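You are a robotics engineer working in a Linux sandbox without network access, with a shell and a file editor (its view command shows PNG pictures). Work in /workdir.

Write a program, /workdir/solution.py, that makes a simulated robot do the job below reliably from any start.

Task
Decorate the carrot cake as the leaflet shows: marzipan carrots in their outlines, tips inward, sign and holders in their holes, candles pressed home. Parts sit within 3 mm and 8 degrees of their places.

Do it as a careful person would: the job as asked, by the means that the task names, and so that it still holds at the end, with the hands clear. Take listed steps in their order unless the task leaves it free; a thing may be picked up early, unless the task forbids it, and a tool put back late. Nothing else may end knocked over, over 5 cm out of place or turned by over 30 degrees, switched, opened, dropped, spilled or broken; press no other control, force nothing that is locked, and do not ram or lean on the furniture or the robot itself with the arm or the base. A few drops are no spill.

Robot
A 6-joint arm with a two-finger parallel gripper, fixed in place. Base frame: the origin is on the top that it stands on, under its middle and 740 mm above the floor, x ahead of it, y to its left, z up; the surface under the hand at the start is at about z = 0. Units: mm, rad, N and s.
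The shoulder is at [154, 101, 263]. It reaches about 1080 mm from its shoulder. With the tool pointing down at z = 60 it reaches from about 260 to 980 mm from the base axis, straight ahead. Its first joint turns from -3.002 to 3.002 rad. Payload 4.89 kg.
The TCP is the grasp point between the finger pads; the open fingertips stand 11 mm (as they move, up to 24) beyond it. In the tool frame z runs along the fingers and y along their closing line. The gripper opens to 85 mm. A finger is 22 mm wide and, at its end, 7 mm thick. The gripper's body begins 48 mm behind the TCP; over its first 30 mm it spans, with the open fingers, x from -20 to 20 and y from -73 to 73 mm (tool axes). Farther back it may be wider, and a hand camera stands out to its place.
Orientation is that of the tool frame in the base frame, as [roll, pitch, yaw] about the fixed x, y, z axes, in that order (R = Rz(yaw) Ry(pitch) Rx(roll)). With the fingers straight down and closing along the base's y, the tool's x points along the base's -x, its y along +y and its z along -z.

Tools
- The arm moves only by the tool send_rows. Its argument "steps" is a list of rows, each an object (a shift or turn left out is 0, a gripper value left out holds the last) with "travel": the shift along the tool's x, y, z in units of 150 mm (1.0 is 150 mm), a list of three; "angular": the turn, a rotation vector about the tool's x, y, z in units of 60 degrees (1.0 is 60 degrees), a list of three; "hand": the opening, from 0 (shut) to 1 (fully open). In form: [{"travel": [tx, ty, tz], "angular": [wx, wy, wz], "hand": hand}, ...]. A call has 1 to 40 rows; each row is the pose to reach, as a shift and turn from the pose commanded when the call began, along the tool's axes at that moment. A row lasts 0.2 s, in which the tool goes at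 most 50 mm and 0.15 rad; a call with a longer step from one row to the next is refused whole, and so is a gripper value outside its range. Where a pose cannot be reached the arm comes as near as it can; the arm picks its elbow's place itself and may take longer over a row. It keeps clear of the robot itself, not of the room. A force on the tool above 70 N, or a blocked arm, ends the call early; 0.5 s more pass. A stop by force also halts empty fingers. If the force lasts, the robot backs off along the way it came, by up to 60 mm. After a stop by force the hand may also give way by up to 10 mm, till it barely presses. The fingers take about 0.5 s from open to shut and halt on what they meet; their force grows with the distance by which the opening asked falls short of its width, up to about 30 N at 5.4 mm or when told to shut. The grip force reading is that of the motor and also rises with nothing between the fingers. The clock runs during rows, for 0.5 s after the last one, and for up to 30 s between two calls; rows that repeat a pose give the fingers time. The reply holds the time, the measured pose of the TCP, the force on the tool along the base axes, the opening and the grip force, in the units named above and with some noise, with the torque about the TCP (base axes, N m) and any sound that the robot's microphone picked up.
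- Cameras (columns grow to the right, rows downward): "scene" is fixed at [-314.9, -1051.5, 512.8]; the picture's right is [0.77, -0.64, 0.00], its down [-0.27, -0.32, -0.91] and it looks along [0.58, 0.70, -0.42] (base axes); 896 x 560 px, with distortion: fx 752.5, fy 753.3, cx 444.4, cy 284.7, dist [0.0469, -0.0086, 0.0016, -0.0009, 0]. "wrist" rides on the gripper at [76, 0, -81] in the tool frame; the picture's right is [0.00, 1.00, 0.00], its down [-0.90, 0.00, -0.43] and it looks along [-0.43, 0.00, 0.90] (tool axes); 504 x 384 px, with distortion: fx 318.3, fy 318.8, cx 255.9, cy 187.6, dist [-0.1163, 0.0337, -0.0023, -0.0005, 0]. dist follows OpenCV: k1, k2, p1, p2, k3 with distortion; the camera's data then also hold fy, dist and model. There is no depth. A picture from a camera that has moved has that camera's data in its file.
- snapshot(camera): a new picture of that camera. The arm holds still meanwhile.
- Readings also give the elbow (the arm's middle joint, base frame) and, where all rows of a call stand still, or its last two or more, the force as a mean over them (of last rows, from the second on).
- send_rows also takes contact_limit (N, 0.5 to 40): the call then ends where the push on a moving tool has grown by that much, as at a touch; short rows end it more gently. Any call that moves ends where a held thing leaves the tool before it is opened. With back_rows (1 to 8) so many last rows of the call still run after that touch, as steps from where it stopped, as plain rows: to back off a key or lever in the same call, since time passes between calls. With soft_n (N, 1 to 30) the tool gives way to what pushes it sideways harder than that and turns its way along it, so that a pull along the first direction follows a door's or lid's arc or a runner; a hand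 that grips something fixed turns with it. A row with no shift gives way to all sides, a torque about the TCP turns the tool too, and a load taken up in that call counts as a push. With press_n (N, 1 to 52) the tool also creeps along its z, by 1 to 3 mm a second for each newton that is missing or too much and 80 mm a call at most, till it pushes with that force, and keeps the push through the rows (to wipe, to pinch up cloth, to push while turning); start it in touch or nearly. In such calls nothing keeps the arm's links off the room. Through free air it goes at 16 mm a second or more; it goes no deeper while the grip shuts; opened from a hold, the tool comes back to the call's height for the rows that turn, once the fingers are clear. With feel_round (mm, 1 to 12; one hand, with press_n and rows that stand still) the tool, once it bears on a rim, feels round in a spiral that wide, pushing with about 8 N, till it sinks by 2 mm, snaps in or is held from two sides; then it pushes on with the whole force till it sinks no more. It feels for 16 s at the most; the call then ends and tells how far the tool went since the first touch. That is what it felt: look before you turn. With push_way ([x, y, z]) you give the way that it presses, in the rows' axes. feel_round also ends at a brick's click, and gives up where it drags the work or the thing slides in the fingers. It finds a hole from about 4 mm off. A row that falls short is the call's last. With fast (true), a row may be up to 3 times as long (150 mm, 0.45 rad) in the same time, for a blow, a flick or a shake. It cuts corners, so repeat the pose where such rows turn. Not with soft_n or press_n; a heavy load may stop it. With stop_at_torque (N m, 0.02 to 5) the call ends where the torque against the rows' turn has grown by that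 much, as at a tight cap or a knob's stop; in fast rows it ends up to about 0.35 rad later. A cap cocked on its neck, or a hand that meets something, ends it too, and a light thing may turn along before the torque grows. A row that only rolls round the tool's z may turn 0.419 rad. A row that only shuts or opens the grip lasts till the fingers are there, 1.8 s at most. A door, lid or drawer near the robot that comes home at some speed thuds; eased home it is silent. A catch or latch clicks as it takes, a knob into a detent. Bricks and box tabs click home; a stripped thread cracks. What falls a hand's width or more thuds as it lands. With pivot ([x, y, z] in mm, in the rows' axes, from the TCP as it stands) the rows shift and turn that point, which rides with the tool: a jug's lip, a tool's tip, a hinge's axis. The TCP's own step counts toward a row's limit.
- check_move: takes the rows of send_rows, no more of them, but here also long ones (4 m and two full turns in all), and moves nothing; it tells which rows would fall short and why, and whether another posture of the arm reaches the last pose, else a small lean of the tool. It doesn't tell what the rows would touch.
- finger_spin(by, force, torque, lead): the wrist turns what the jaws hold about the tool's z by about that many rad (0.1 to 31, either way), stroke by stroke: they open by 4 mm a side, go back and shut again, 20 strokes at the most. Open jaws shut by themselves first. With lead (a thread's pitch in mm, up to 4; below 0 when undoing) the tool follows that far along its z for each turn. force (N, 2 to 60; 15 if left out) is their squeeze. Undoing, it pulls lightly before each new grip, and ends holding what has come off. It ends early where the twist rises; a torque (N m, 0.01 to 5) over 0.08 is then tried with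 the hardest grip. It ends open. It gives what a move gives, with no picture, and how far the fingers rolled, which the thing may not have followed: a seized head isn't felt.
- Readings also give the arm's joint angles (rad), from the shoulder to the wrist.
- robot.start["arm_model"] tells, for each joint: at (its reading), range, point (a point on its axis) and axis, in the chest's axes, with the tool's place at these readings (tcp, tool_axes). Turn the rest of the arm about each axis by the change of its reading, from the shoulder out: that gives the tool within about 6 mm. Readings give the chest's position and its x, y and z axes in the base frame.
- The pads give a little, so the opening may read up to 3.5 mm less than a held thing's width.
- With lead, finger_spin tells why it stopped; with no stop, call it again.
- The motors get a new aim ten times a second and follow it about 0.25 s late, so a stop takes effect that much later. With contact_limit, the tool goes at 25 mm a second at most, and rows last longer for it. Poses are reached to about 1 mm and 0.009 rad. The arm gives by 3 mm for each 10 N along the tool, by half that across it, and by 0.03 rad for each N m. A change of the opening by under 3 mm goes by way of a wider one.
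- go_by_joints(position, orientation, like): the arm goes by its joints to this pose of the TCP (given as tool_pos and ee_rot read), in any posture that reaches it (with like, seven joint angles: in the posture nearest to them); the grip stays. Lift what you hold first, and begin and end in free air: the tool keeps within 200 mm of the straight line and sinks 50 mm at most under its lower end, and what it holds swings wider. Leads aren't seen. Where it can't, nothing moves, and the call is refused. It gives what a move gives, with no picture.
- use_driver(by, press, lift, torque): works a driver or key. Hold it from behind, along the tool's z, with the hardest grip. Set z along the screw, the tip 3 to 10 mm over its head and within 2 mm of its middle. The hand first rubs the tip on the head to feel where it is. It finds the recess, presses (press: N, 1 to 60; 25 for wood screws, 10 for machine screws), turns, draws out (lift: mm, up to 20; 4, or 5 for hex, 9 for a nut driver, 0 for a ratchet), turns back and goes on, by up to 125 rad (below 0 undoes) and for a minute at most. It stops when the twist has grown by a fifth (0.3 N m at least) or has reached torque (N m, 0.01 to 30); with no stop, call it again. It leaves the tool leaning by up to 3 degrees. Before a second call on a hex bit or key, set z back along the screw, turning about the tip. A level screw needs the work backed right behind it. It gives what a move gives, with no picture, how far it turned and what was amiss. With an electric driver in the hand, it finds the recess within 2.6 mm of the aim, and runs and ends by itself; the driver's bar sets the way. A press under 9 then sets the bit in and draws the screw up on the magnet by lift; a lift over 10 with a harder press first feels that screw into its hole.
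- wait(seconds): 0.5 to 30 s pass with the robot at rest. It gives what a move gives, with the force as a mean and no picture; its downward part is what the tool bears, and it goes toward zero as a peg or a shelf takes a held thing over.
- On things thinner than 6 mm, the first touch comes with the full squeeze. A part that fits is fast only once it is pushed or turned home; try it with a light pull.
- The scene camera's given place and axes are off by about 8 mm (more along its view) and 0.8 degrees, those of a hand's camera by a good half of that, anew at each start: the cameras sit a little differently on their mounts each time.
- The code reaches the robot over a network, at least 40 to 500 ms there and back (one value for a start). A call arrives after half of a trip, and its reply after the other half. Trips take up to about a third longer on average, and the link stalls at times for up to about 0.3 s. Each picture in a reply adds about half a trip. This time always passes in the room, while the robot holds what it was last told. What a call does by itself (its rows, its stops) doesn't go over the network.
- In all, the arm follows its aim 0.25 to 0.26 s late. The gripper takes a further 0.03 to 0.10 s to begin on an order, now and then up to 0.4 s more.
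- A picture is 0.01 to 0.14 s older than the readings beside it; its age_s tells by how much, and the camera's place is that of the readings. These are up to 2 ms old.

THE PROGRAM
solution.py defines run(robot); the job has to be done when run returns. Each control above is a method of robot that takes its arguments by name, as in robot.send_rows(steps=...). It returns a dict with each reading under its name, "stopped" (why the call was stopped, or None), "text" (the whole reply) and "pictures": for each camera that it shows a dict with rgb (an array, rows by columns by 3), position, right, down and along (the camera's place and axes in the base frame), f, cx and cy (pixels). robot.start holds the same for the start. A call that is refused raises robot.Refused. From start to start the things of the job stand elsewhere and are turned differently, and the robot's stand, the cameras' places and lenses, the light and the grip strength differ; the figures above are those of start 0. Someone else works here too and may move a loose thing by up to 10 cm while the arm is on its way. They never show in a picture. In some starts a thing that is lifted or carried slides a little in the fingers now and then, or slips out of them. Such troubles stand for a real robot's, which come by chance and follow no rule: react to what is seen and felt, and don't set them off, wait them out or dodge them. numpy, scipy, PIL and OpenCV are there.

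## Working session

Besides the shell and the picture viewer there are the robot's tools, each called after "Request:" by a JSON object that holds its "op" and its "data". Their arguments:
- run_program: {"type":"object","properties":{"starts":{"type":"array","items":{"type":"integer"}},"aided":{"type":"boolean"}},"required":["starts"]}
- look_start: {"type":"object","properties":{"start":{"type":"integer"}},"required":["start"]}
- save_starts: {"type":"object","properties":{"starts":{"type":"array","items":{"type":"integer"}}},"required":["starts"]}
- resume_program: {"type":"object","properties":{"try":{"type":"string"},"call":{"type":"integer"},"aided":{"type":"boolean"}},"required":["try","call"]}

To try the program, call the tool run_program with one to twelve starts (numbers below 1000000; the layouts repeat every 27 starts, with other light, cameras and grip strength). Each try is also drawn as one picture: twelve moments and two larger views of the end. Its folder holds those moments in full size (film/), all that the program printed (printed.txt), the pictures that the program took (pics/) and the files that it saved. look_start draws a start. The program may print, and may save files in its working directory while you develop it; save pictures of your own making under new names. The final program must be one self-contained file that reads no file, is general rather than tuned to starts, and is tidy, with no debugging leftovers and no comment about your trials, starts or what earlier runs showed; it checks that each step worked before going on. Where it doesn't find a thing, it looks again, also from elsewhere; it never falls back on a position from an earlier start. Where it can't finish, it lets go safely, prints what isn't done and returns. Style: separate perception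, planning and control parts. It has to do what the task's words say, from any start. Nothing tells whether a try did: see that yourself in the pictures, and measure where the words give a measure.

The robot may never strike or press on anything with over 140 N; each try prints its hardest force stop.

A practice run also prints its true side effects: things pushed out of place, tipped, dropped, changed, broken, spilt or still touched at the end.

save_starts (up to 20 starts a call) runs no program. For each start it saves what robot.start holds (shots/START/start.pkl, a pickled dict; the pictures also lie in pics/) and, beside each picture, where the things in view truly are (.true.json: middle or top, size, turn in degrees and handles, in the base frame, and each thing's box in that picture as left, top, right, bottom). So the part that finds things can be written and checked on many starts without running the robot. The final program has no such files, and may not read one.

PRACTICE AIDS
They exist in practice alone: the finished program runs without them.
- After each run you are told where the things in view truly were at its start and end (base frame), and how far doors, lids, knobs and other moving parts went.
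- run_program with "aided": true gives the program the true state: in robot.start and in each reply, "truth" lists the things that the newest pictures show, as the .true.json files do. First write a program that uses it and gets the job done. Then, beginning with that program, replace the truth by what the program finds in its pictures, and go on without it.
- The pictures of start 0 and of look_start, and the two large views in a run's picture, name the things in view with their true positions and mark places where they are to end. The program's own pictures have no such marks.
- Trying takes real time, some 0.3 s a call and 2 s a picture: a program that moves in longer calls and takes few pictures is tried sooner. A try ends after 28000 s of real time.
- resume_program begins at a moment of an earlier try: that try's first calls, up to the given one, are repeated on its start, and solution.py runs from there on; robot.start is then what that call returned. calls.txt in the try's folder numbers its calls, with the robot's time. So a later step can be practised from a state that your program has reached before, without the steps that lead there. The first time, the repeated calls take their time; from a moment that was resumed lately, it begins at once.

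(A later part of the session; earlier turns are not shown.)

View /workdir/pics/m0.png

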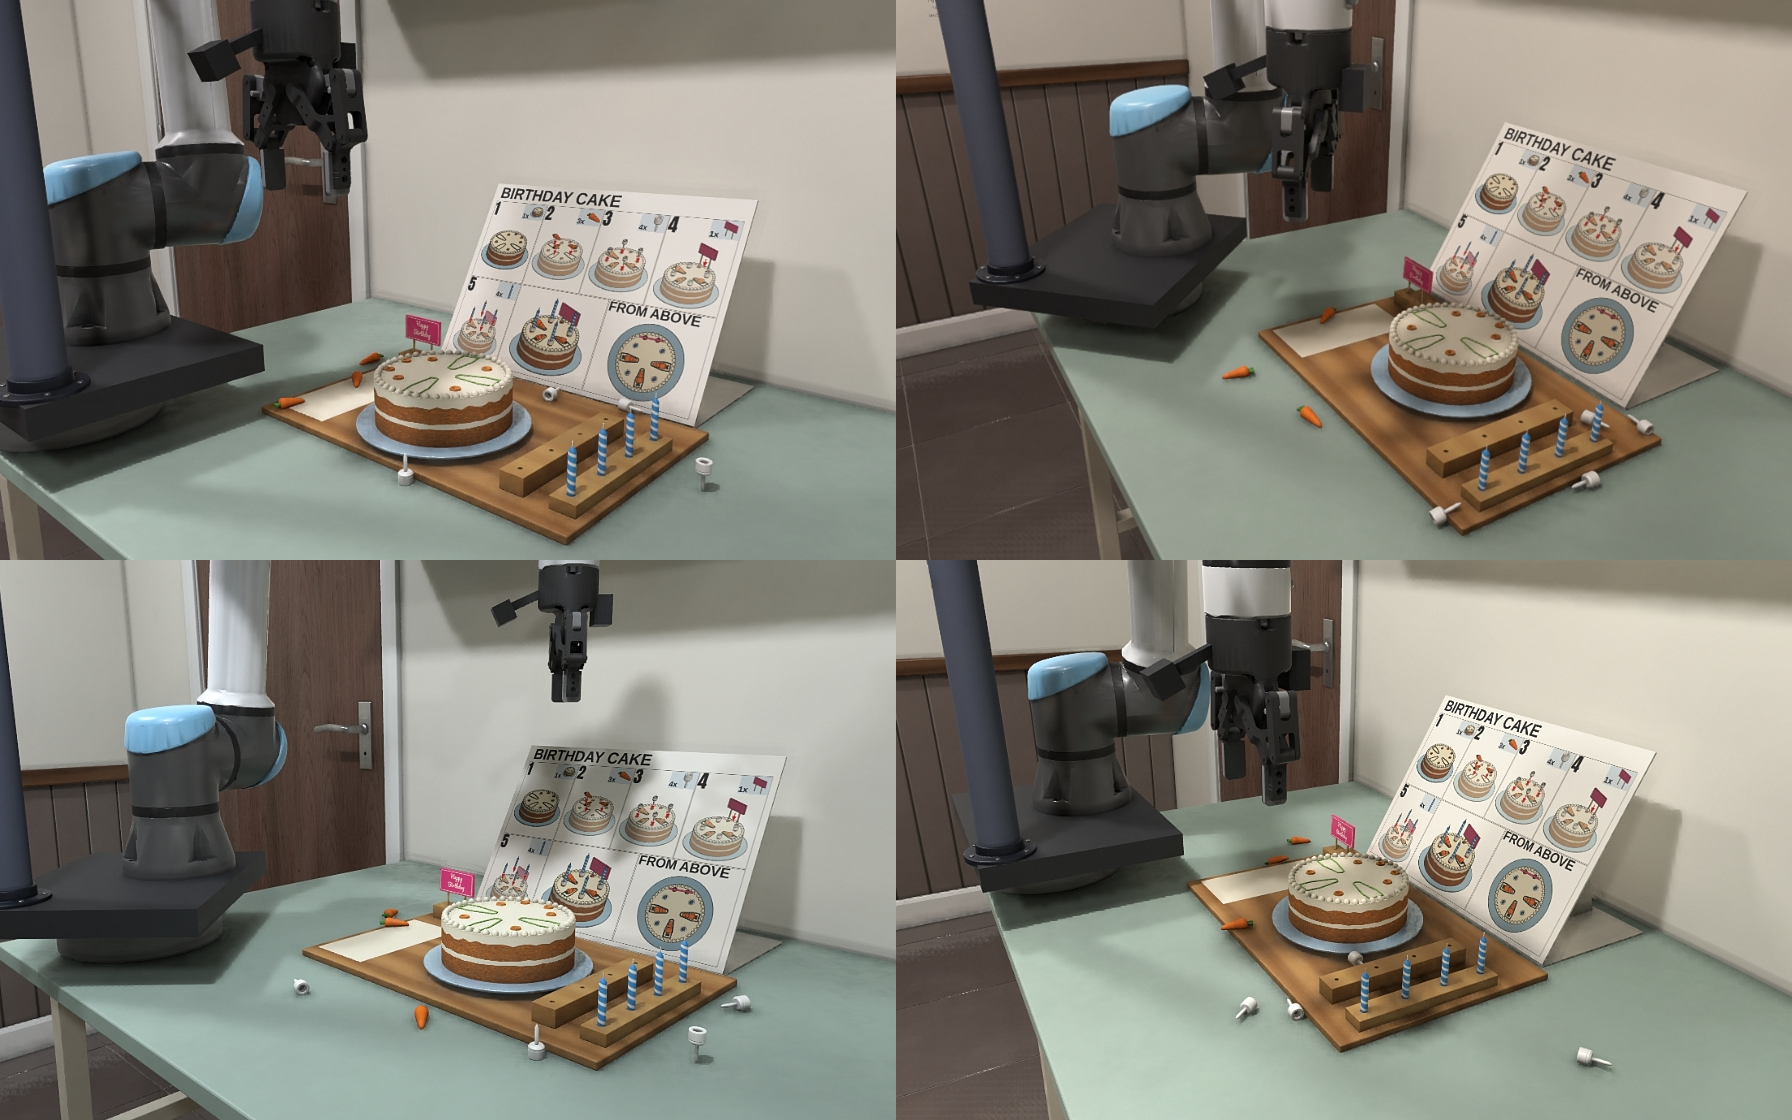

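View /workdir/pics/m2.png

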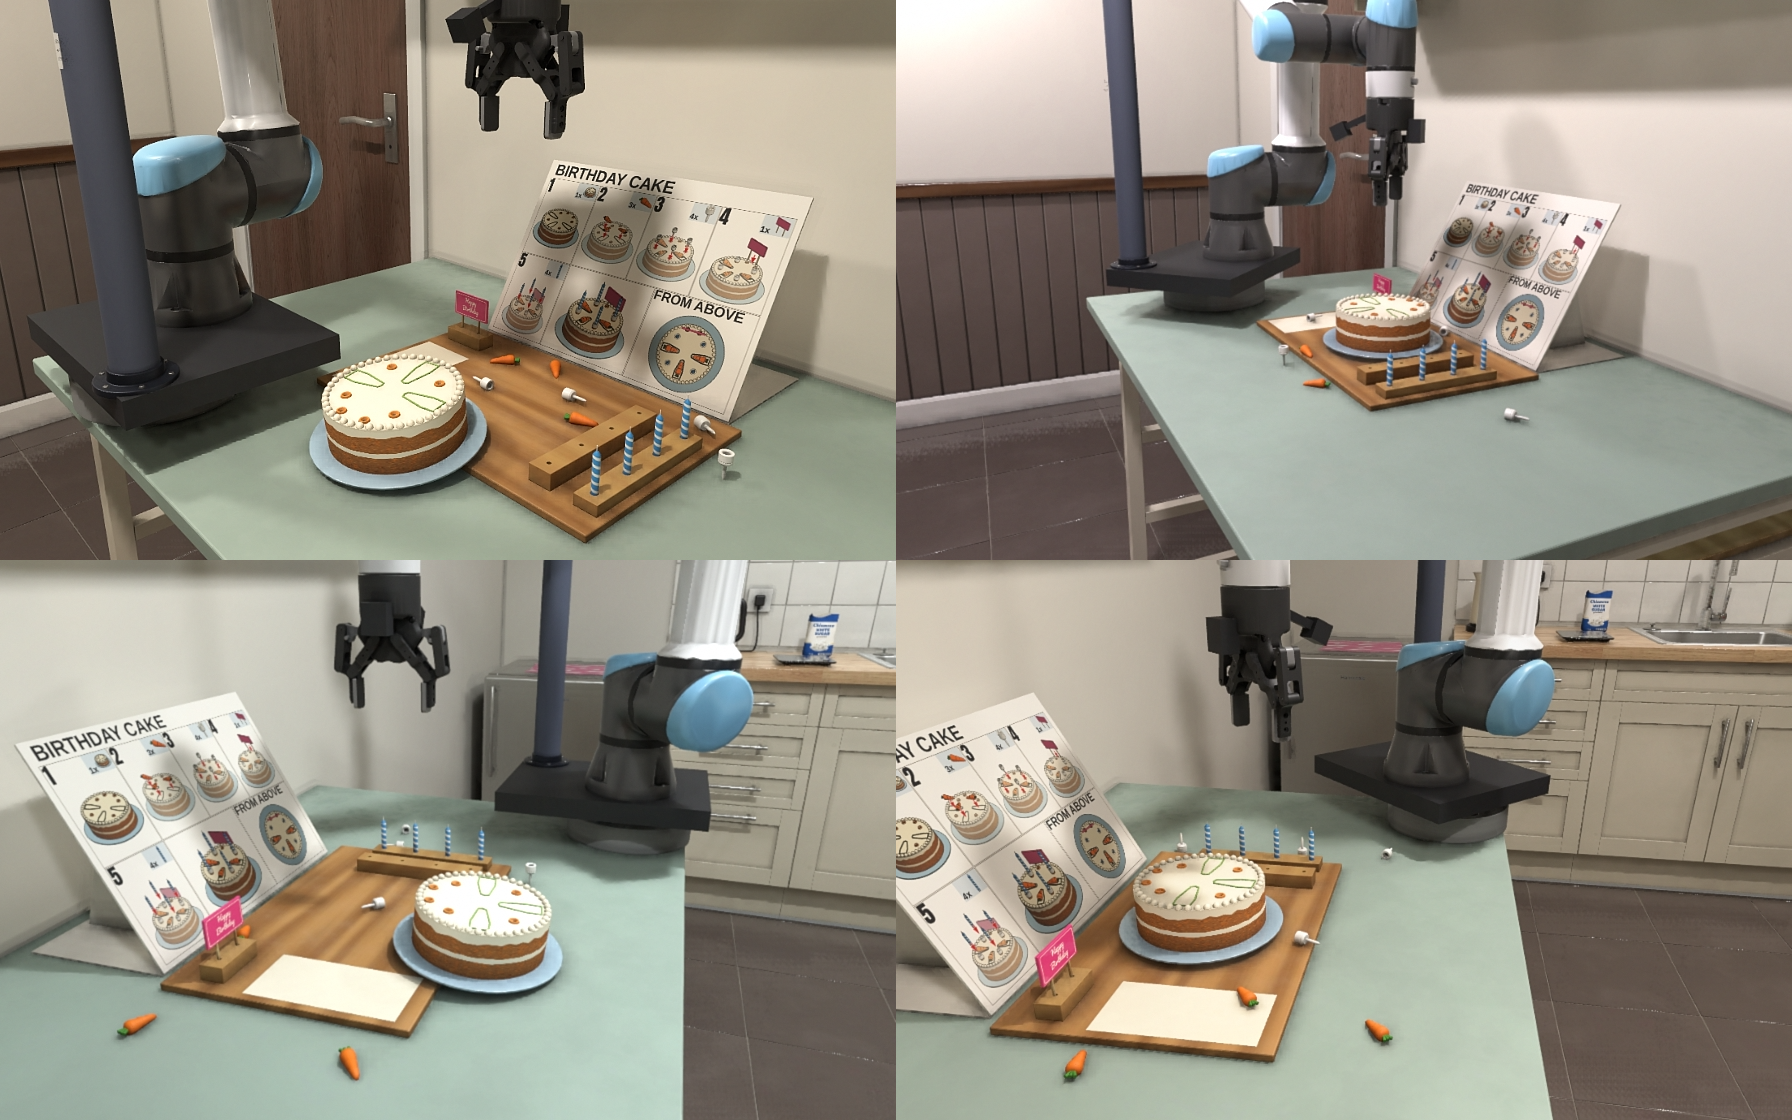

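View /workdir/pics/leaf0.png

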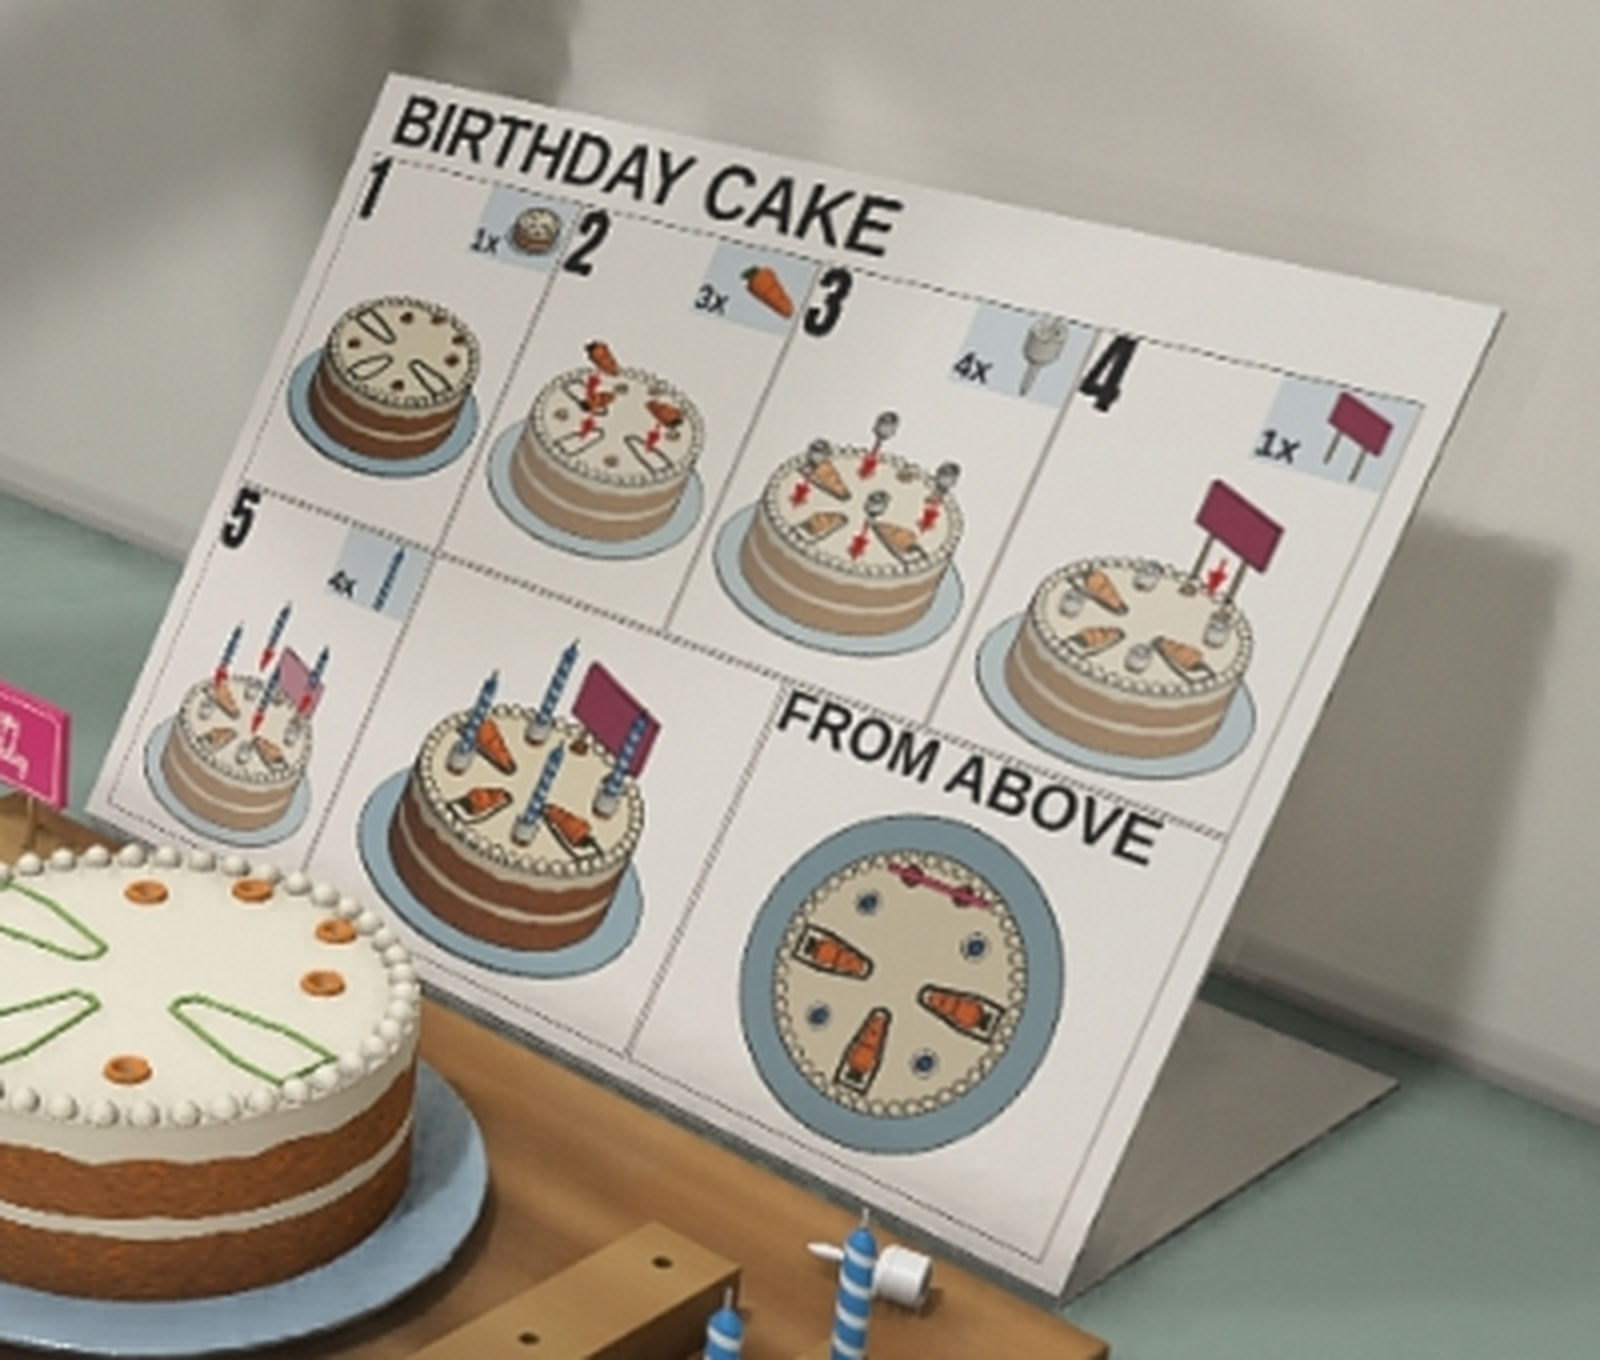

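```bash
mkdir -p /workdir/dev; cd /workdir; cat > dev/base0.py <<'EOF'
import numpy as np, pickle, os, time
from scipy.spatial.transform import Rotation as Rot
def rpy(r): return Rot.from_euler('xyz', r).as_matrix()
def unit(v): v=np.asarray(v,float); return v/np.linalg.norm(v)
def down(yaw, tilt=0.0):
    """tool x (camera side) toward yaw; tilt>0 swings the tool's back away from the camera side"""
    x=np.array([np.cos(yaw),np.sin(yaw),0]); z=np.array([0,0,-1.0]); y=np.cross(z,x)
    R=np.stack([x,y,z],1)
    return R@Rot.from_rotvec([0,tilt,0]).as_matrix()
class A:
    def __init__(s,robot):
        s.r=robot; s.last=robot.start; s.p=np.array(s.last['tool_pos']); s.R=rpy(s.last['ee_rot']); s.hand=1.0; s.log=[]
    def meas(s): return np.array(s.last['tool_pos']), rpy(s.last['ee_rot'])
    def go(s,p,R,hand=None,step=40,astep=0.13,hold=0,**kw):
        p=np.array(p,float)
        if hand is not None: s.hand=hand
        rv=Rot.from_matrix(s.R.T@R).as_rotvec(); d=s.R.T@(p-s.p)
        n=int(max(1,np.ceil(np.linalg.norm(d)/step),np.ceil(np.linalg.norm(rv)/astep)))
        rows=[dict(travel=(d*k/n/150).tolist(),angular=(rv*k/n/(np.pi/3)).tolist(),hand=s.hand) for k in range(1,n+1)]
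        rows+= [rows[-1]]*hold
        t=time.time()
        s.last=s.r.send_rows(steps=rows,**kw)
        s.p,s.R=p,R
        mp,mR=s.meas()
        if s.last['stopped']: s.p,s.R=mp,mR
        print('go',p.round(1),'err',(mp-p).round(2),np.degrees(Rot.from_matrix(mR@R.T).as_rotvec()).round(2),s.last['stopped'],s.last['force'],s.last['opening'],s.last['grasp_force'],'q',s.last['joint angles'],'pics',list(s.last.get('pictures',{})),round(time.time()-t,1))
        return s.last
    def snap(s,name,cam='wrist'):
        t=time.time()
        r=s.r.snapshot(camera=cam)
        s.log.append((name,r))
        print('snap',name,round(time.time()-t,1))
        return r
    def save(s,fn='log.pkl'):
        pickle.dump(s.log,open(fn,'wb'))
    def lookat(s,target,yaw,tilt,dist):
        R=down(yaw,tilt); c=np.array([76,0,-81.]); a=unit([-0.43,0,0.90])
        return np.array(target)-R@(c+a*dist),R
EOF
cat > dev/ex1.py <<'EOF'
def run(robot):
    a=A(robot)
    T=robot.start['truth']
    print(T)
    cake=np.array([212,-470,82.])
    pi=np.pi
    a.go([300,-400,330],down(pi))
    print(a.last['text'])
    p,R=a.lookat(cake,pi,-0.44,450); a.go(p,R,hold=1); r=a.snap('high'); print(r['text']); print(r.keys())
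    p,R=a.lookat(cake,pi,-0.44,220); a.go(p,R,hold=1); a.snap('cake')
    p,R=a.lookat(cake,pi,0,200); a.go(p,R,hold=1); a.snap('cake')
    p,R=a.lookat(cake,pi-1.5,0,200); a.go(p,R,hold=1); a.snap('cake')
    p,R=a.lookat(cake,pi-2.6,0,200); a.go(p,R,hold=1); a.snap('cake')
    p,R=a.lookat(cake,pi-1.5,-0.3,200); a.go(p,R,hold=1); a.snap('cake')
    p,R=a.lookat(cake,pi,0.3,200); a.go(p,R,hold=1); a.snap('cake')
    p,R=a.lookat(cake,pi+1.2,0,200); a.go(p,R,hold=1); a.snap('cake')
    p,R=a.lookat(cake,pi+1.2,-0.4,240); a.go(p,R,hold=1); a.snap('cake')
    a.go([100,-470,250],down(pi))
    p,R=a.lookat([-14,-423,17],pi,-0.7,150); a.go(p+[0,0,100],R); a.go(p,R,hold=1); a.snap('holder')
    a.go(p+[0,0,150],R)
    p,R=a.lookat([73,-440,17],pi,0,170); a.go(p+[0,0,100],R); a.go(p,R,hold=1); a.snap('carrot')
    a.go([100,-470,250],down(pi))
    p,R=a.lookat([190,-650,30],pi+0.5,0,230); a.go(p,R,hold=1); a.snap('rack')
    a.go([200,-470,300],down(pi))
    p,R=a.lookat([309,-290,50],pi,0,200); a.go(p,R,hold=1); a.snap('sign')
    a.go([200,-470,350],down(pi))
    a.go([200,-470,450],down(pi,1.2),hold=1); a.snap('wall'); a.snap('scene','scene')
    a.go([200,-470,450],down(pi,-0.9),hold=1); a.snap('wall')
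    a.save()
EOF
cat dev/base0.py dev/ex1.py > solution.py
```

```text
(no output)
```

Request:
{"op": "run_program", "data": {"starts": [0], "aided": true}}

```text
start 0: the program ran to its end; ended at 59 s after 39 calls; force stops 0; side effects: none; picture: runs/004_start0/film.png
truly, at the start (base frame, mm): carrot cake middle [212.0, -470.0, 46.0], turned -90.0 degrees; candle holder middle [-37.0, -366.0, 8.0], turned 68.0 degrees; candle holder middle [-14.0, -423.0, 17.0], turned 20.0 degrees; candle holder middle [330.0, -646.0, 18.0], turned 18.0 degrees; candle holder middle [73.0, -492.0, 18.0], turned 50.0 degrees; marzipan carrot middle [73.0, -430.0, 17.0], turned -79.0 degrees; marzipan carrot middle [220.0, -300.0, 17.0], turned -173.0 degrees; marzipan carrot middle [357.0, -175.0, 7.0], turned -18.0 degrees; birthday sign middle [309.0, -290.0, 48.0], turned -90.0 degrees; birthday candle middle [107.0, -680.0, 41.0], turned 90.0 degrees; birthday candle middle [162.0, -680.0, 41.0], turned 90.0 degrees; birthday candle middle [217.0, -680.0, 41.0], turned 90.0 degrees; birthday candle middle [272.0, -680.0, 41.0], turned 90.0 degrees; leaflet middle [472.0, -470.0, 133.0], turned -90.0 degrees
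truly, at the end (base frame, mm): carrot cake middle [212.0, -470.0, 46.0], turned -90.0 degrees; candle holder middle [-37.0, -366.0, 8.0], turned 68.0 degrees; candle holder middle [-14.0, -423.0, 17.0], turned 20.0 degrees; candle holder middle [330.0, -646.0, 18.0], turned 18.0 degrees; candle holder middle [73.0, -492.0, 18.0], turned 50.0 degrees; marzipan carrot middle [73.0, -430.0, 17.0], turned -79.0 degrees; marzipan carrot middle [220.0, -300.0, 17.0], turned -173.0 degrees; marzipan carrot middle [357.0, -175.0, 7.0], turned -18.0 degrees; birthday sign middle [309.0, -290.0, 48.0], turned -90.0 degrees; birthday candle middle [107.0, -680.0, 41.0], turned 90.0 degrees; birthday candle middle [162.0, -680.0, 41.0], turned 90.0 degrees; birthday candle middle [217.0, -680.0, 41.0], turned 90.0 degrees; birthday candle middle [272.0, -680.0, 41.0], turned 90.0 degrees; cake board middle [212.0, -470.0, 16.0], turned -90.0 degrees; leaflet middle [472.0, -470.0, 133.0], turned -90.0 degrees
 -21.2] [-0.32 10.6   0.06] None [0.1, -0.2, -0.4] 84.8 0.1 q [-1.408, 0.096, 0.0, 2.061, 2.131, 1.754, -1.407] pics [] 2.2
go [ -40.3 -423.   165.9] err [170.14  12.6   30.13] [-0.24 25.9  -0.35] None [0.6, 0.2, -0.4] 84.8 0.0 q [-1.878, -0.035, 0.0, 2.299, 2.192, 1.333, -1.883] pics [] 1.9
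go [ -40.3 -423.    65.9] err [168.94  12.6  127.63] [-0.14 26.01 -0.3 ] None [-0.1, 0.6, -0.6] 84.8 0.1 q [-1.88, -0.03, 0.0, 2.3, 2.199, 1.335, -1.885] pics [] 0.9
snap holder 1.3
go [ -40.3 -423.   215.9] err [232.24  11.7  108.23] [-0.24 26.18 -0.35] None [0.3, -0.1, 0.0] 84.8 0.1 q [-1.719, -0.188, 0.0, 2.065, 1.847, 1.33, -1.719] pics [] 1.3
go [  75.7 -440.   189.4] err [211.19  10.6   62.71] [-0.32 26.3  -0.12] None [-0.2, -0.4, 0.4] 84.8 0.0 q [-1.157, 0.202, 0.0, 1.878, 1.89, 1.991, -1.115] pics [] 1.3
go [  75.7 -440.    89.4] err [167.49  11.8   73.21] [-0.07 26.07 -0.07] None [-0.4, 0.2, 0.7] 84.8 0.1 q [-1.237, 0.288, 0.0, 2.059, 2.19, 2.0, -1.203] pics [] 1.9
snap carrot 1.1
go [ 100. -470.  250.] err [236.2  12.1  46.5] [-0.07 26.07 -0.07] None [-0.4, -0.2, -0.4] 84.8 0.1 q [-1.101, 0.278, 0.0, 1.649, 1.71, 1.976, -1.054] pics [] 1.4
go [ 169.7 -661.1  156.5] err [187.52  10.6   24.57] [-0.14 26.22 -0.28] None [-0.4, -0.2, 0.6] 84.8 0.0 q [-1.19, 0.766, 0.0, 1.206, 1.791, 1.993, -1.646] pics [] 1.7
snap rack 1.9
go [ 200. -470.  300.] err [227.2   4.2  -8.6] [ 0.19 26.42  0.68] stopped in row 7: the arm was blocked (hand on something outside); the commanded pose is now the measured one [-0.2, 0.1, -0.1] 84.8 0.0 q [-0.979, 0.436, 0.0, 1.426, 1.592, 1.948, -0.939] pics [] 2.5
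go [ 298.8 -290.   149.5] err [ 1.92  0.1  -0.46] [-0.21  0.11  0.21] None [-0.7, 0.2, -0.4] 84.8 0.1 q [-1.239, -0.009, 0.0, 2.44, 2.433, 1.573, -1.244] pics [] 1.7
snap sign 1.7
go [ 200. -470.  350.] err [ 2.6 -0.2 -1.7] [0.02 0.11 0.21] None [-0.3, -0.4, 0.1] 84.8 0.0 q [-1.552, -0.016, 0.0, 1.84, 1.822, 1.573, -1.555] pics [] 2.2
go [ 200. -470.  450.] err [ -8.9  -0.9 -27.4] [ -0.26 -12.78   0.18] stopped in row 10: the arm was blocked (forearm on something outside); the commanded pose is now the measured one [0.4, -0.6, -0.1] 84.8 0.0 q [-1.192, 0.204, 0.0, 1.555, 1.264, 2.452, -0.953] pics [] 2.8
snap wall 1.9
snap scene 2.0
go [ 200. -470.  450.] err [ -6.9   0.6 -25.6] [ 1.   84.17  0.52] stopped in row 5: the arm was blocked; the commanded pose is now the measured one [-0.5, -0.5, 1.0] 84.8 0.1 q [-1.312, 0.086, 0.0, 1.587, 1.494, 2.114, -1.264] pics [] 1.3
snap wall 1.2
```

```bash
cd /workdir/runs/004_start0; ls . pics film; head -c 7000 printed.txt | tail -c 4800; echo; head -c 1500 calls.txt
```

```text
.:
calls.txt
film
film.png
log.pkl
pics
printed.txt
solution.py

film:
00_0s.png
01_7s.png
02_13s.png
03_19s.png
04_26s.png
05_32s.png
06_38s.png
07_44s.png
08_50s.png
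09_56s.png
10_57s.png
11_59s.png

pics:
000_scene.json
000_scene.png
000_wrist.json
000_wrist.png
003_wrist.json
003_wrist.png
006_wrist.json
006_wrist.png
008_wrist.json
008_wrist.png
011_wrist.json
011_wrist.png
013_wrist.json
013_wrist.png
016_wrist.json
016_wrist.png
018_wrist.json
018_wrist.png
021_wrist.json
021_wrist.png
023_wrist.json
023_wrist.png
028_wrist.json
028_wrist.png
033_wrist.json
033_wrist.png
037_wrist.json
037_wrist.png
041_wrist.json
041_wrist.png
045_wrist.json
045_wrist.png
046_scene.json
046_scene.png
048_wrist.json
048_wrist.png
] err [-2.   1.4  1.2] [ 0.21 -0.23 -0.03] None [0.4, 0.4, -0.3] 84.8 0.0 q [-1.328, -0.072, 0.0, 1.937, 1.862, 1.566, -1.328] pics [] 1.5
clock: 2.1
tool_pos: [298.0, -398.6, 331.2]
ee_rot: [3.138, 0.004, 3.141]
force: [0.4, 0.4, -0.3]
ft_torque: [0.04, 0.02, 0.02]
opening: 84.8
grasp_force: 0.0
joint angles: [-1.328, -0.072, 0.0, 1.937, 1.862, 1.566, -1.328]
elbow: [60.1, 29.8, 687.4]
joints allow a turn about the tool's z of: [4.363, -1.745]
chest position: [0.0, 0.2, 263.0]
chest axes: [[1.0, 0.0, 0.0], [0.0, 1.0, 0.0], [0.0, 0.0, 1.0]]
go [ -33.2 -470.   325.8] err [140.1   31.5    2.38] [ 0.07 10.71  0.24] None [0.0, 0.8, -0.3] 84.8 0.0 q [-1.911, -0.134, 0.0, 1.995, 1.773, 1.333, -1.925] pics [] 1.5
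snap high 1.4
taken
dict_keys(['stopped', 'text', 'taken', 'truth', 'pictures'])
go [ 144.9 -470.   180.3] err [108.    30.2  -27.09] [ 0.17 10.83  0.28] None [-0.4, 0.2, 0.2] 84.8 0.0 q [-1.574, 0.187, 0.0, 2.225, 2.409, 1.319, -1.578] pics [] 1.9
snap cake 1.9
go [ 201.8 -470.   181.5] err [109.22  29.9  -37.16] [-0.04 10.6   0.09] None [-0.5, 0.6, 0.5] 84.8 0.0 q [-1.236, 0.326, 0.0, 2.032, 2.295, 1.745, -1.23] pics [] 1.5
snap cake 1.4
go [ 211.3 -459.8  181.5] err [109.02  30.21 -39.56] [ 0.11 10.55  0.05] None [0.5, -0.4, 0.0] 84.8 0.1 q [-1.211, 0.323, 0.0, 2.042, 2.297, 1.742, 0.293] pics [] 3.0
snap cake 1.8
go [ 220.8 -464.7  181.5] err [108.44  29.93 -41.86] [ 0.08 10.55 -0.18] None [-0.1, -0.2, -1.0] 84.8 0.0 q [-1.199, 0.346, 0.0, 2.016, 2.293, 1.742, 1.41] pics [] 1.8
snap cake 1.4
go [ 209.2 -430.9  174. ] err [106.67  29.94 -40.2 ] [-0.1  10.39 -0.06] None [0.2, -0.1, -0.2] 84.8 0.0 q [-1.154, 0.271, 0.0, 2.311, 2.8, 1.833, 0.291] pics [] 2.5
snap cake 2.5
go [ 231.6 -470.   180. ] err [108.07  30.4  -43.64] [ 0.19 10.6  -0.06] None [-0.3, -0.5, 0.1] 84.8 0.0 q [-1.072, 0.466, 0.0, 1.857, 2.073, 1.991, -1.019] pics [] 3.0
snap cake 1.5
go [ 208.3 -479.5  181.5] err [107.5   29.53 -38.96] [-0.07 10.62 -0.02] None [-0.1, 0.2, 0.0] 84.8 0.1 q [-1.232, 0.349, 0.0, 2.002, 2.29, 1.745, -2.426] pics [] 2.5
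snap cake 2.1
go [ 183.7 -542.8  196.2] err [109.89  30.38 -34.16] [-2.000e-02  1.016e+01  1.000e-02] None [0.4, 0.3, 0.1] 84.8 0.1 q [-1.4, 0.511, 0.0, 1.625, 1.766, 1.534, -2.573] pics [] 1.7
snap cake 1.4
go [ 100. -470.  250.] err [123.2  29.6 -21.2] [-0.32 10.6   0.06] None [0.1, -0.2, -0.4] 84.8 0.1 q [-1.408, 0.096, 0.0, 2.061, 2.131, 1.754, -1.407] pics [] 2.2
go [ -40.3 -423.   165.9] err [170.14  12.6   30.13] [-0.24 25.9  -0.35] None [0.6, 0.2, -0.4] 84.8 0.0 q [-1.878, -0.035, 0.0, 2.299, 2.192, 1.333, -1.883] pics [] 1.9
go [ -40.3 -423.    65.9] err [168.94  12.6  127.63] [-0.14 26.01 -0.3 ] None [-0.1, 0.6, -0.6] 84.8 0.1 q [-1.88, -0.03, 0.0, 2.3, 2.199, 1.335, -1.885] pics [] 0.9
snap holder 1.3
go [ -40.3 -423.   215.9] err [232.24  11.7  108.23] [-0.24 26.18 -0.35] None [0.3, -0.1, 0.0] 84.8 0.1 q [-1.719, -0.188, 0.0, 2.065, 1.847, 1.33, -1.719] pics [] 1.3
go [  75.7 -440.   189.4] err [211.19  10.6   62.71] [-0.32 26.3  -0.12] None [-0.2, -0.4, 0.4] 84.8 0.0 q [-1.157, 0.202, 0.0, 1.878, 1.89, 1.991, -1.115] pics [] 1.3
go [  75.7 -440.    89.4] err [167.49  11.8   73.21] [-0.07 26.07 -0.07] None [-0.4, 0.2, 0.7] 84.8 0.1 q [-1.237, 0.288, 0.0, 2.059, 2.19, 2.0, -1.203] pics [] 1.9
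snap carrot 1.1
go [ 100. -470.  250.] err [236.2  12.1  46.5] [-0.07 26.07 -0.07] None [-0.4, -0.2, -0.4] 84.8 0.1 q [-1.101, 0.278, 0.0, 1.649, 1.71, 1.976, -1.054] pics [] 1.4
go [ 169.7 -661.1  156.5] err [187.52  10.6   24.57] [-0.14 26.22 -0.28] None [-0.4, -0.2, 0.6] 84.8 0.0 q [-1.19, 0.766, 0.0, 1.206, 1.791, 1.993, -1.646] pics [] 1.7
snap rack 1.9
go [ 200. -470.  300.] err [227.2   4.2  -8.6] [ 0.19 26.42  0.68] stopped in row 7: the arm was blocked (hand on something outside); the commanded pose is now the measured one [-0.2, 0.1, -0.1] 84.8 0.0 q [-0.979, 0.436, 0.0, 1.426, 1.592, 1.948, -0.939] pics [] 2.5
go [ 298.8 -290.   149.5] err [ 1.92  0.1  -0.46] [-0.21  0.11  0.21] None [-0.7, 0.2, -0.4] 84.8 0.1 q [-1.239, -0.009, 0.0, 2.44, 2.433, 1.573, -1.244] pics [] 1.7
snap sign 1.7
go [ 200. -470.  350.] err [ 2.6 -0.2 -1.7] [0.02 0.11 0.21] None [-0.3, -0.4, 0.1] 84.8 0.0 q [-1.552, -0.016, 0.0, 1.84, 1.822, 1.573, -1.555] pics [] 2.2
go [ 200. -470.  450.] err [ -8.9  -0.9 -27.4] [ -0.26 -12.78   0.18] stopped in row 10: the arm was blocked (forearm on something outside); the commanded pose is now the measured one [0.4, -0.6, -0.1] 84.8 0.0 q [-1.192, 0.204, 0.0, 1.555, 1.264, 2.452, -0.953] pics [] 2.8
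snap wall 1.9
snap scene 2.0
go [ 200. -470.  450.] err [ -6.9   0.6 -25.6] [ 1.   84.17  0.52] stopped in row 5: the arm was blocked; the commanded pose is now the measured one [-0.5, -0.5, 1.0] 84.8 0.1 q [-1.312, 0.086, 0.0, 1.587, 1.494, 2.114, -1.264] pics [] 1.3
snap wall 1.2

1 2.1 s send_rows
2 4.1 s send_rows
3 4.3 s snapshot
4 6.6 s send_rows
5 6.8 s snapshot
6 8.7 s send_rows
7 8.9 s snapshot
8 12.5 s send_rows
9 12.7 s snapshot
10 15.6 s send_rows
11 15.9 s snapshot
12 18.7 s send_rows
13 19.0 s snapshot
14 22.7 s send_rows
15 23.0 s snapshot
16 26.1 s send_rows
17 26.4 s snapshot
18 28.4 s send_rows
19 28.6 s snapshot
20 31.6 s send_rows
21 33.1 s send_rows
22 34.1 s send_rows
23 34.3 s snapshot
24 36.0 s send_rows
25 38.0 s send_rows
26 39.5 s send_rows
27 39.8 s snapshot
28 41.6 s send_rows
29 43.7 s send_rows
30 44.1 s snapshot
31 47.4 s send_rows
32 49.7 s send_rows
33 50.0 s snapshot
34 52.4 s send_rows
35 55.9 s send_rows
36 56.1 s snapshot
37 56.6 s snapshot
38 58.6 s send_rows
39 58.8 s snapshot
```

View /workdir/runs/004_start0/film.png

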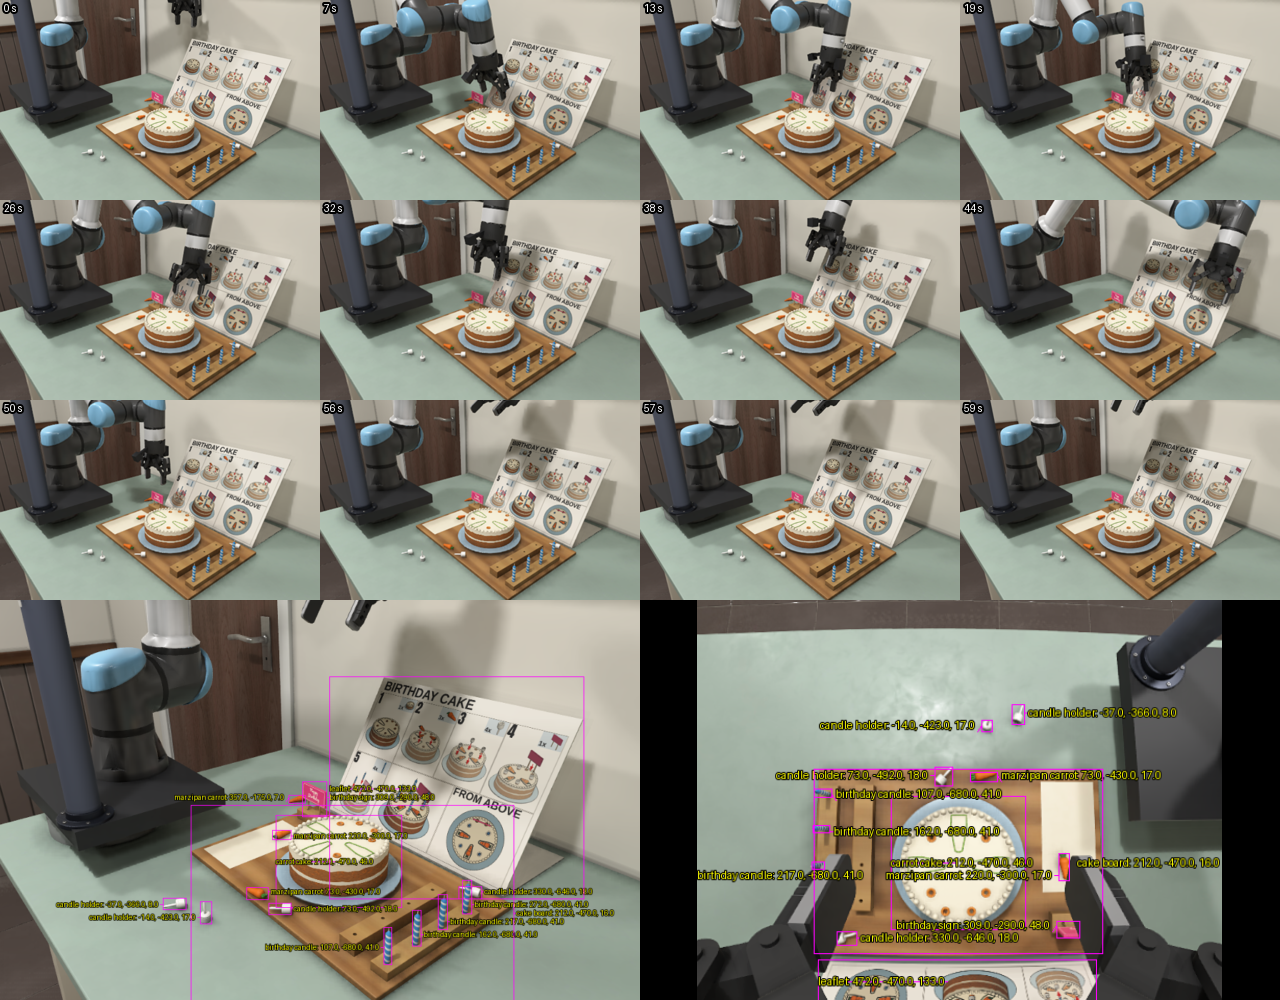

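```bash
cd /workdir; cat > dev/mont.py <<'EOF'
import sys
from PIL import Image, ImageDraw
def mont(files,out,cols=3,scale=1):
    ims=[Image.open(f).convert('RGB') if isinstance(f,str) else Image.fromarray(f) for f in files]
    w=max(i.width for i in ims);h=max(i.height for i in ims)
    w=int(w*scale);h=int(h*scale)
    W=Image.new('RGB',(w*cols,h*((len(ims)+cols-1)//cols)))
    for k,i in enumerate(ims):
        j=i.resize((int(i.width*scale),int(i.height*scale)),Image.LANCZOS)
        if isinstance(files[k],str): ImageDraw.Draw(j).text((3,3),files[k].split('/')[-1],fill=(255,255,0))
        W.paste(j,((k%cols)*w,(k//cols)*h))
    W.save(out)
if __name__=='__main__':
    mont(sys.argv[4:],sys.argv[1],int(sys.argv[2]),float(sys.argv[3]))
EOF
cd runs/004_start0/pics; python3 /workdir/dev/mont.py /workdir/pics/a.png 3 1 003_wrist.png 008_wrist.png 013_wrist.png 028_wrist.png 041_wrist.png 045_wrist.png
```

```text
(no output)
```

View /workdir/pics/a.png

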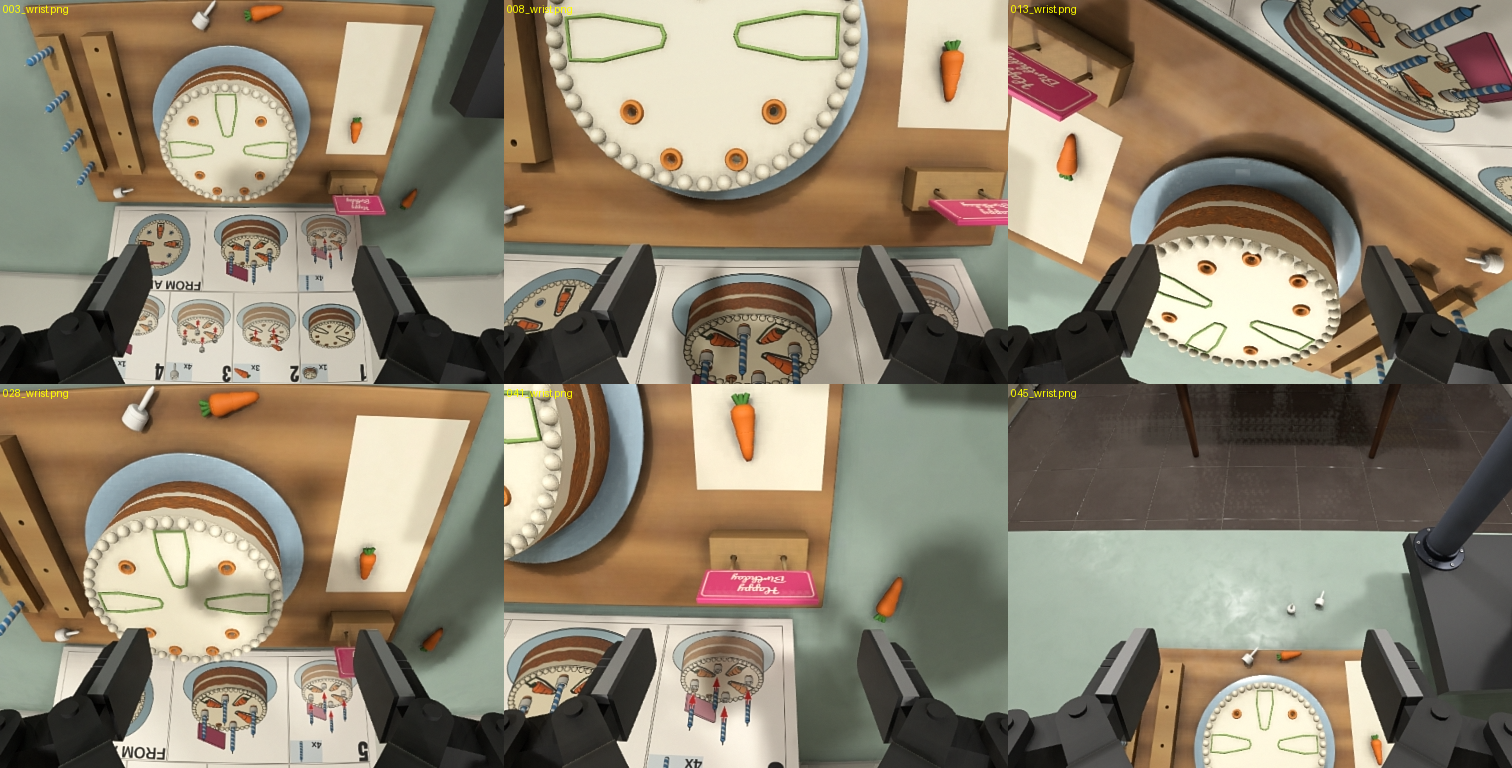

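```bash
cd /workdir; python3 - <<'EOF'
s=open('dev/base0.py').read()
s=s.replace("""        if s.last['stopped']: s.p,s.R=mp,mR
""","""        if s.last['stopped'] or np.linalg.norm(mp-p)>8:
            s.p,s.R=mp,mR; print('SHORT',s.last['text'][:400])
""")
s=s.replace("""        t=time.time()
        s.last=s.r.send_rows""","""        t=time.time()
        if kw.pop('check',False):
            c=s.r.check_move(steps=rows); print('CHECK',c)
        s.last=s.r.send_rows""")
open('dev/base0.py','w').write(s)
EOF
cat > dev/ex2.py <<'EOF'
def run(robot):
    a=A(robot)
    cake=np.array([212,-470,82.])
    pi=np.pi
    a.go([300,-400,330],down(pi),check=True)
    a.go([-33,-470,326],down(pi,-0.44),check=True)
    a.go([200,-520,300],down(pi))
    a.go([200,-650,300],down(pi,-0.7),hold=1); a.snap('wall')
    a.go([200,-700,330],down(pi,-1.1),hold=1); a.snap('wall')
    a.go([250,-550,330],down(pi,-1.1),hold=1); a.snap('wall')
    a.go([200,-520,300],down(pi))
    for t,yaw,tilt,d in [(cake,pi,0.44,330),(cake,pi,0.2,200),(cake,pi,-0.1,200),(cake,pi-1.5,0.44,200),(cake,pi-2.6,0.3,200),(cake,pi-1.5,0,200),(cake,pi+1.2,0.3,200),(cake,pi+1.2,0,240)]:
        p,R=a.lookat(t,yaw,tilt,d); a.go(p,R,hold=1); a.snap('cake')
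    a.go([100,-470,250],down(pi))
    p,R=a.lookat([-14,-423,17],pi,0,150); a.go(p+[0,0,100],R); a.go(p+[0,0,20],R,hold=1); a.snap('holder')
    a.go(p+[0,0,150],R)
    p,R=a.lookat([73,-450,17],pi,0.2,170); a.go(p+[0,0,100],R); a.go(p+[0,0,60],R,hold=1); a.snap('carrot')
    a.go([100,-470,250],down(pi))
    p,R=a.lookat([190,-650,30],pi+0.5,0.3,260); a.go(p,R,hold=1); a.snap('rack')
    a.go([200,-470,250],down(pi))
    a.go([150,-350,250],down(-pi/2+0.0,-0.3),hold=1); a.snap('base')
    a.go([300,-300,250],down(-pi/4-0.3,-0.3),hold=1); a.snap('base')
    a.save()
EOF
cat dev/base0.py dev/ex2.py > solution.py
```

```text
(no output)
```

Request:
{"op": "run_program", "data": {"starts": [0], "aided": true}}

```text
start 0: the program ran to its end; ended at 61 s after 44 calls; force stops 0; side effects: none; picture: runs/005_start0/film.png
truly, at the start (base frame, mm): carrot cake middle [212.0, -470.0, 46.0], turned -90.0 degrees; candle holder middle [-37.0, -366.0, 8.0], turned 68.0 degrees; candle holder middle [-14.0, -423.0, 17.0], turned 20.0 degrees; candle holder middle [330.0, -646.0, 18.0], turned 18.0 degrees; candle holder middle [73.0, -492.0, 18.0], turned 50.0 degrees; marzipan carrot middle [73.0, -430.0, 17.0], turned -79.0 degrees; marzipan carrot middle [220.0, -300.0, 17.0], turned -173.0 degrees; marzipan carrot middle [357.0, -175.0, 7.0], turned -18.0 degrees; birthday sign middle [309.0, -290.0, 48.0], turned -90.0 degrees; birthday candle middle [107.0, -680.0, 41.0], turned 90.0 degrees; birthday candle middle [162.0, -680.0, 41.0], turned 90.0 degrees; birthday candle middle [217.0, -680.0, 41.0], turned 90.0 degrees; birthday candle middle [272.0, -680.0, 41.0], turned 90.0 degrees; leaflet middle [472.0, -470.0, 133.0],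 turned -90.0 degrees
truly, at the end (base frame, mm): carrot cake middle [212.0, -470.0, 46.0], turned -90.0 degrees; candle holder middle [-37.0, -366.0, 8.0], turned 68.0 degrees; candle holder middle [-14.0, -423.0, 17.0], turned 20.0 degrees; candle holder middle [330.0, -646.0, 18.0], turned 18.0 degrees; candle holder middle [73.0, -492.0, 18.0], turned 50.0 degrees; marzipan carrot middle [73.0, -430.0, 17.0], turned -79.0 degrees; marzipan carrot middle [220.0, -300.0, 17.0], turned -173.0 degrees; marzipan carrot middle [357.0, -175.0, 7.0], turned -18.0 degrees; birthday sign middle [309.0, -290.0, 48.0], turned -90.0 degrees; birthday candle middle [107.0, -680.0, 41.0], turned 90.0 degrees; birthday candle middle [162.0, -680.0, 41.0], turned 90.0 degrees; birthday candle middle [217.0, -680.0, 41.0], turned 90.0 degrees; birthday candle middle [272.0, -680.0, 41.0], turned 90.0 degrees; cake board middle [212.0, -470.0, 16.0], turned -90.0 degrees; leaflet middle [472.0, -470.0, 133.0], turned -90.0 degrees
 [0.1, 0.1, 0.3]
ft_torque: [-0.01, 0.0, -0.01]
opening: 84.8
grasp_force: 0.1
joint angles: [-1.955, 0.049, 0.0, 2.224, 2.274, 1.576, -1.962]
elbow: [59.3, -23.3, 685.6]
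out of reach, approached as far as the arm can: row 1 (row 1: the arm would meet the robot's body; short by 22.0 mm and 0.0 rad)
joints allow a tu
go [  -2.7 -423.   221.3] err [ 27.97 -16.3  -28.55] [-0.04  0.29  0.44] None [0.1, 0.1, 0.3] 84.8 0.1 q [-1.955, 0.049, 0.0, 2.224, 2.274, 1.576, -1.962] pics [] 0.7
go [  90.  -450.   187.4] err [ 1.26 -0.5  -3.11] [ 0.2  -0.   -0.25] None [0.3, -0.3, -0.4] 84.8 0.1 q [-1.693, 0.119, 0.0, 2.197, 2.335, 1.772, -1.691] pics [] 0.8
go [  90.  -450.   147.4] err [ 1.36  0.   -3.71] [ 0.2  -0.06 -0.25] None [-0.5, 0.4, 0.3] 84.8 0.1 q [-1.695, 0.204, 0.0, 2.239, 2.464, 1.768, -1.691] pics [] 0.9
snap carrot 1.6
go [ 100. -470.  250.] err [ 0.9 -1.2 -2.8] [-0.21  0.   -0.09] None [0.4, -0.5, 0.2] 84.8 0.0 q [-1.772, 0.035, 0.0, 2.066, 2.107, 1.571, -1.768] pics [] 0.8
go [ 199.6 -644.8  187.4] err [ 0.62 -0.23 -4.4 ] [ 0.27 -0.31 -0.16] None [-0.1, 0.0, 0.4] 84.8 0.1 q [-1.461, 0.522, 0.0, 1.669, 2.302, 1.843, -1.974] pics [] 1.3
snap rack 1.2
go [ 200. -470.  250.] err [ 1.6 -0.7 -3.8] [-0.44 -0.17 -0.21] None [0.3, -0.6, -0.6] 84.8 0.1 q [-1.557, 0.079, 0.0, 2.025, 2.11, 1.567, -1.553] pics [] 1.1
SHORT clock: 59.2
tool_pos: [158.3, -363.9, 247.5]
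ee_rot: [3.11, 0.273, -1.754]
force: [0.0, -0.1, 0.3]
ft_torque: [0.0, -0.01, -0.01]
opening: 84.8
grasp_force: 0.0
joint angles: [-1.665, -0.061, 0.0, 2.108, 1.773, 1.578, -3.058]
elbow: [70.2, 26.8, 685.7]
out of reach, approached as far as the arm can: row 12 (row 12: joint 6 at its end (1 is at the shoulder); short by 5.0 mm and 0.052 rad)
joints al
go [ 150. -350.  250.] err [  8.3 -13.9  -2.5] [-1.38  1.87 -9.98] None [0.0, -0.1, 0.3] 84.8 0.0 q [-1.665, -0.061, 0.0, 2.108, 1.773, 1.578, -3.058] pics [] 2.3
snap base 1.2
SHORT clock: 60.6
tool_pos: [168.5, -360.2, 248.4]
ee_rot: [3.11, 0.274, -1.719]
force: [0.1, 0.4, 0.5]
ft_torque: [0.01, -0.01, 0.01]
opening: 84.8
grasp_force: 0.0
joint angles: [-1.637, -0.063, 0.0, 2.108, 1.77, 1.58, -3.063]
elbow: [69.6, 26.2, 688.8]
out of reach, approached as far as the arm can: row 1 (row 1: joint 6 at its end (1 is at the shoulder); short by 16.0 mm and 0.087 rad)
joints allow 
go [ 300. -300.  250.] err [-131.5  -60.2   -1.6] [ -1.79   1.49 -35.79] None [0.1, 0.4, 0.5] 84.8 0.0 q [-1.637, -0.063, 0.0, 2.108, 1.77, 1.58, -3.063] pics [] 1.1
snap base 1.3
```

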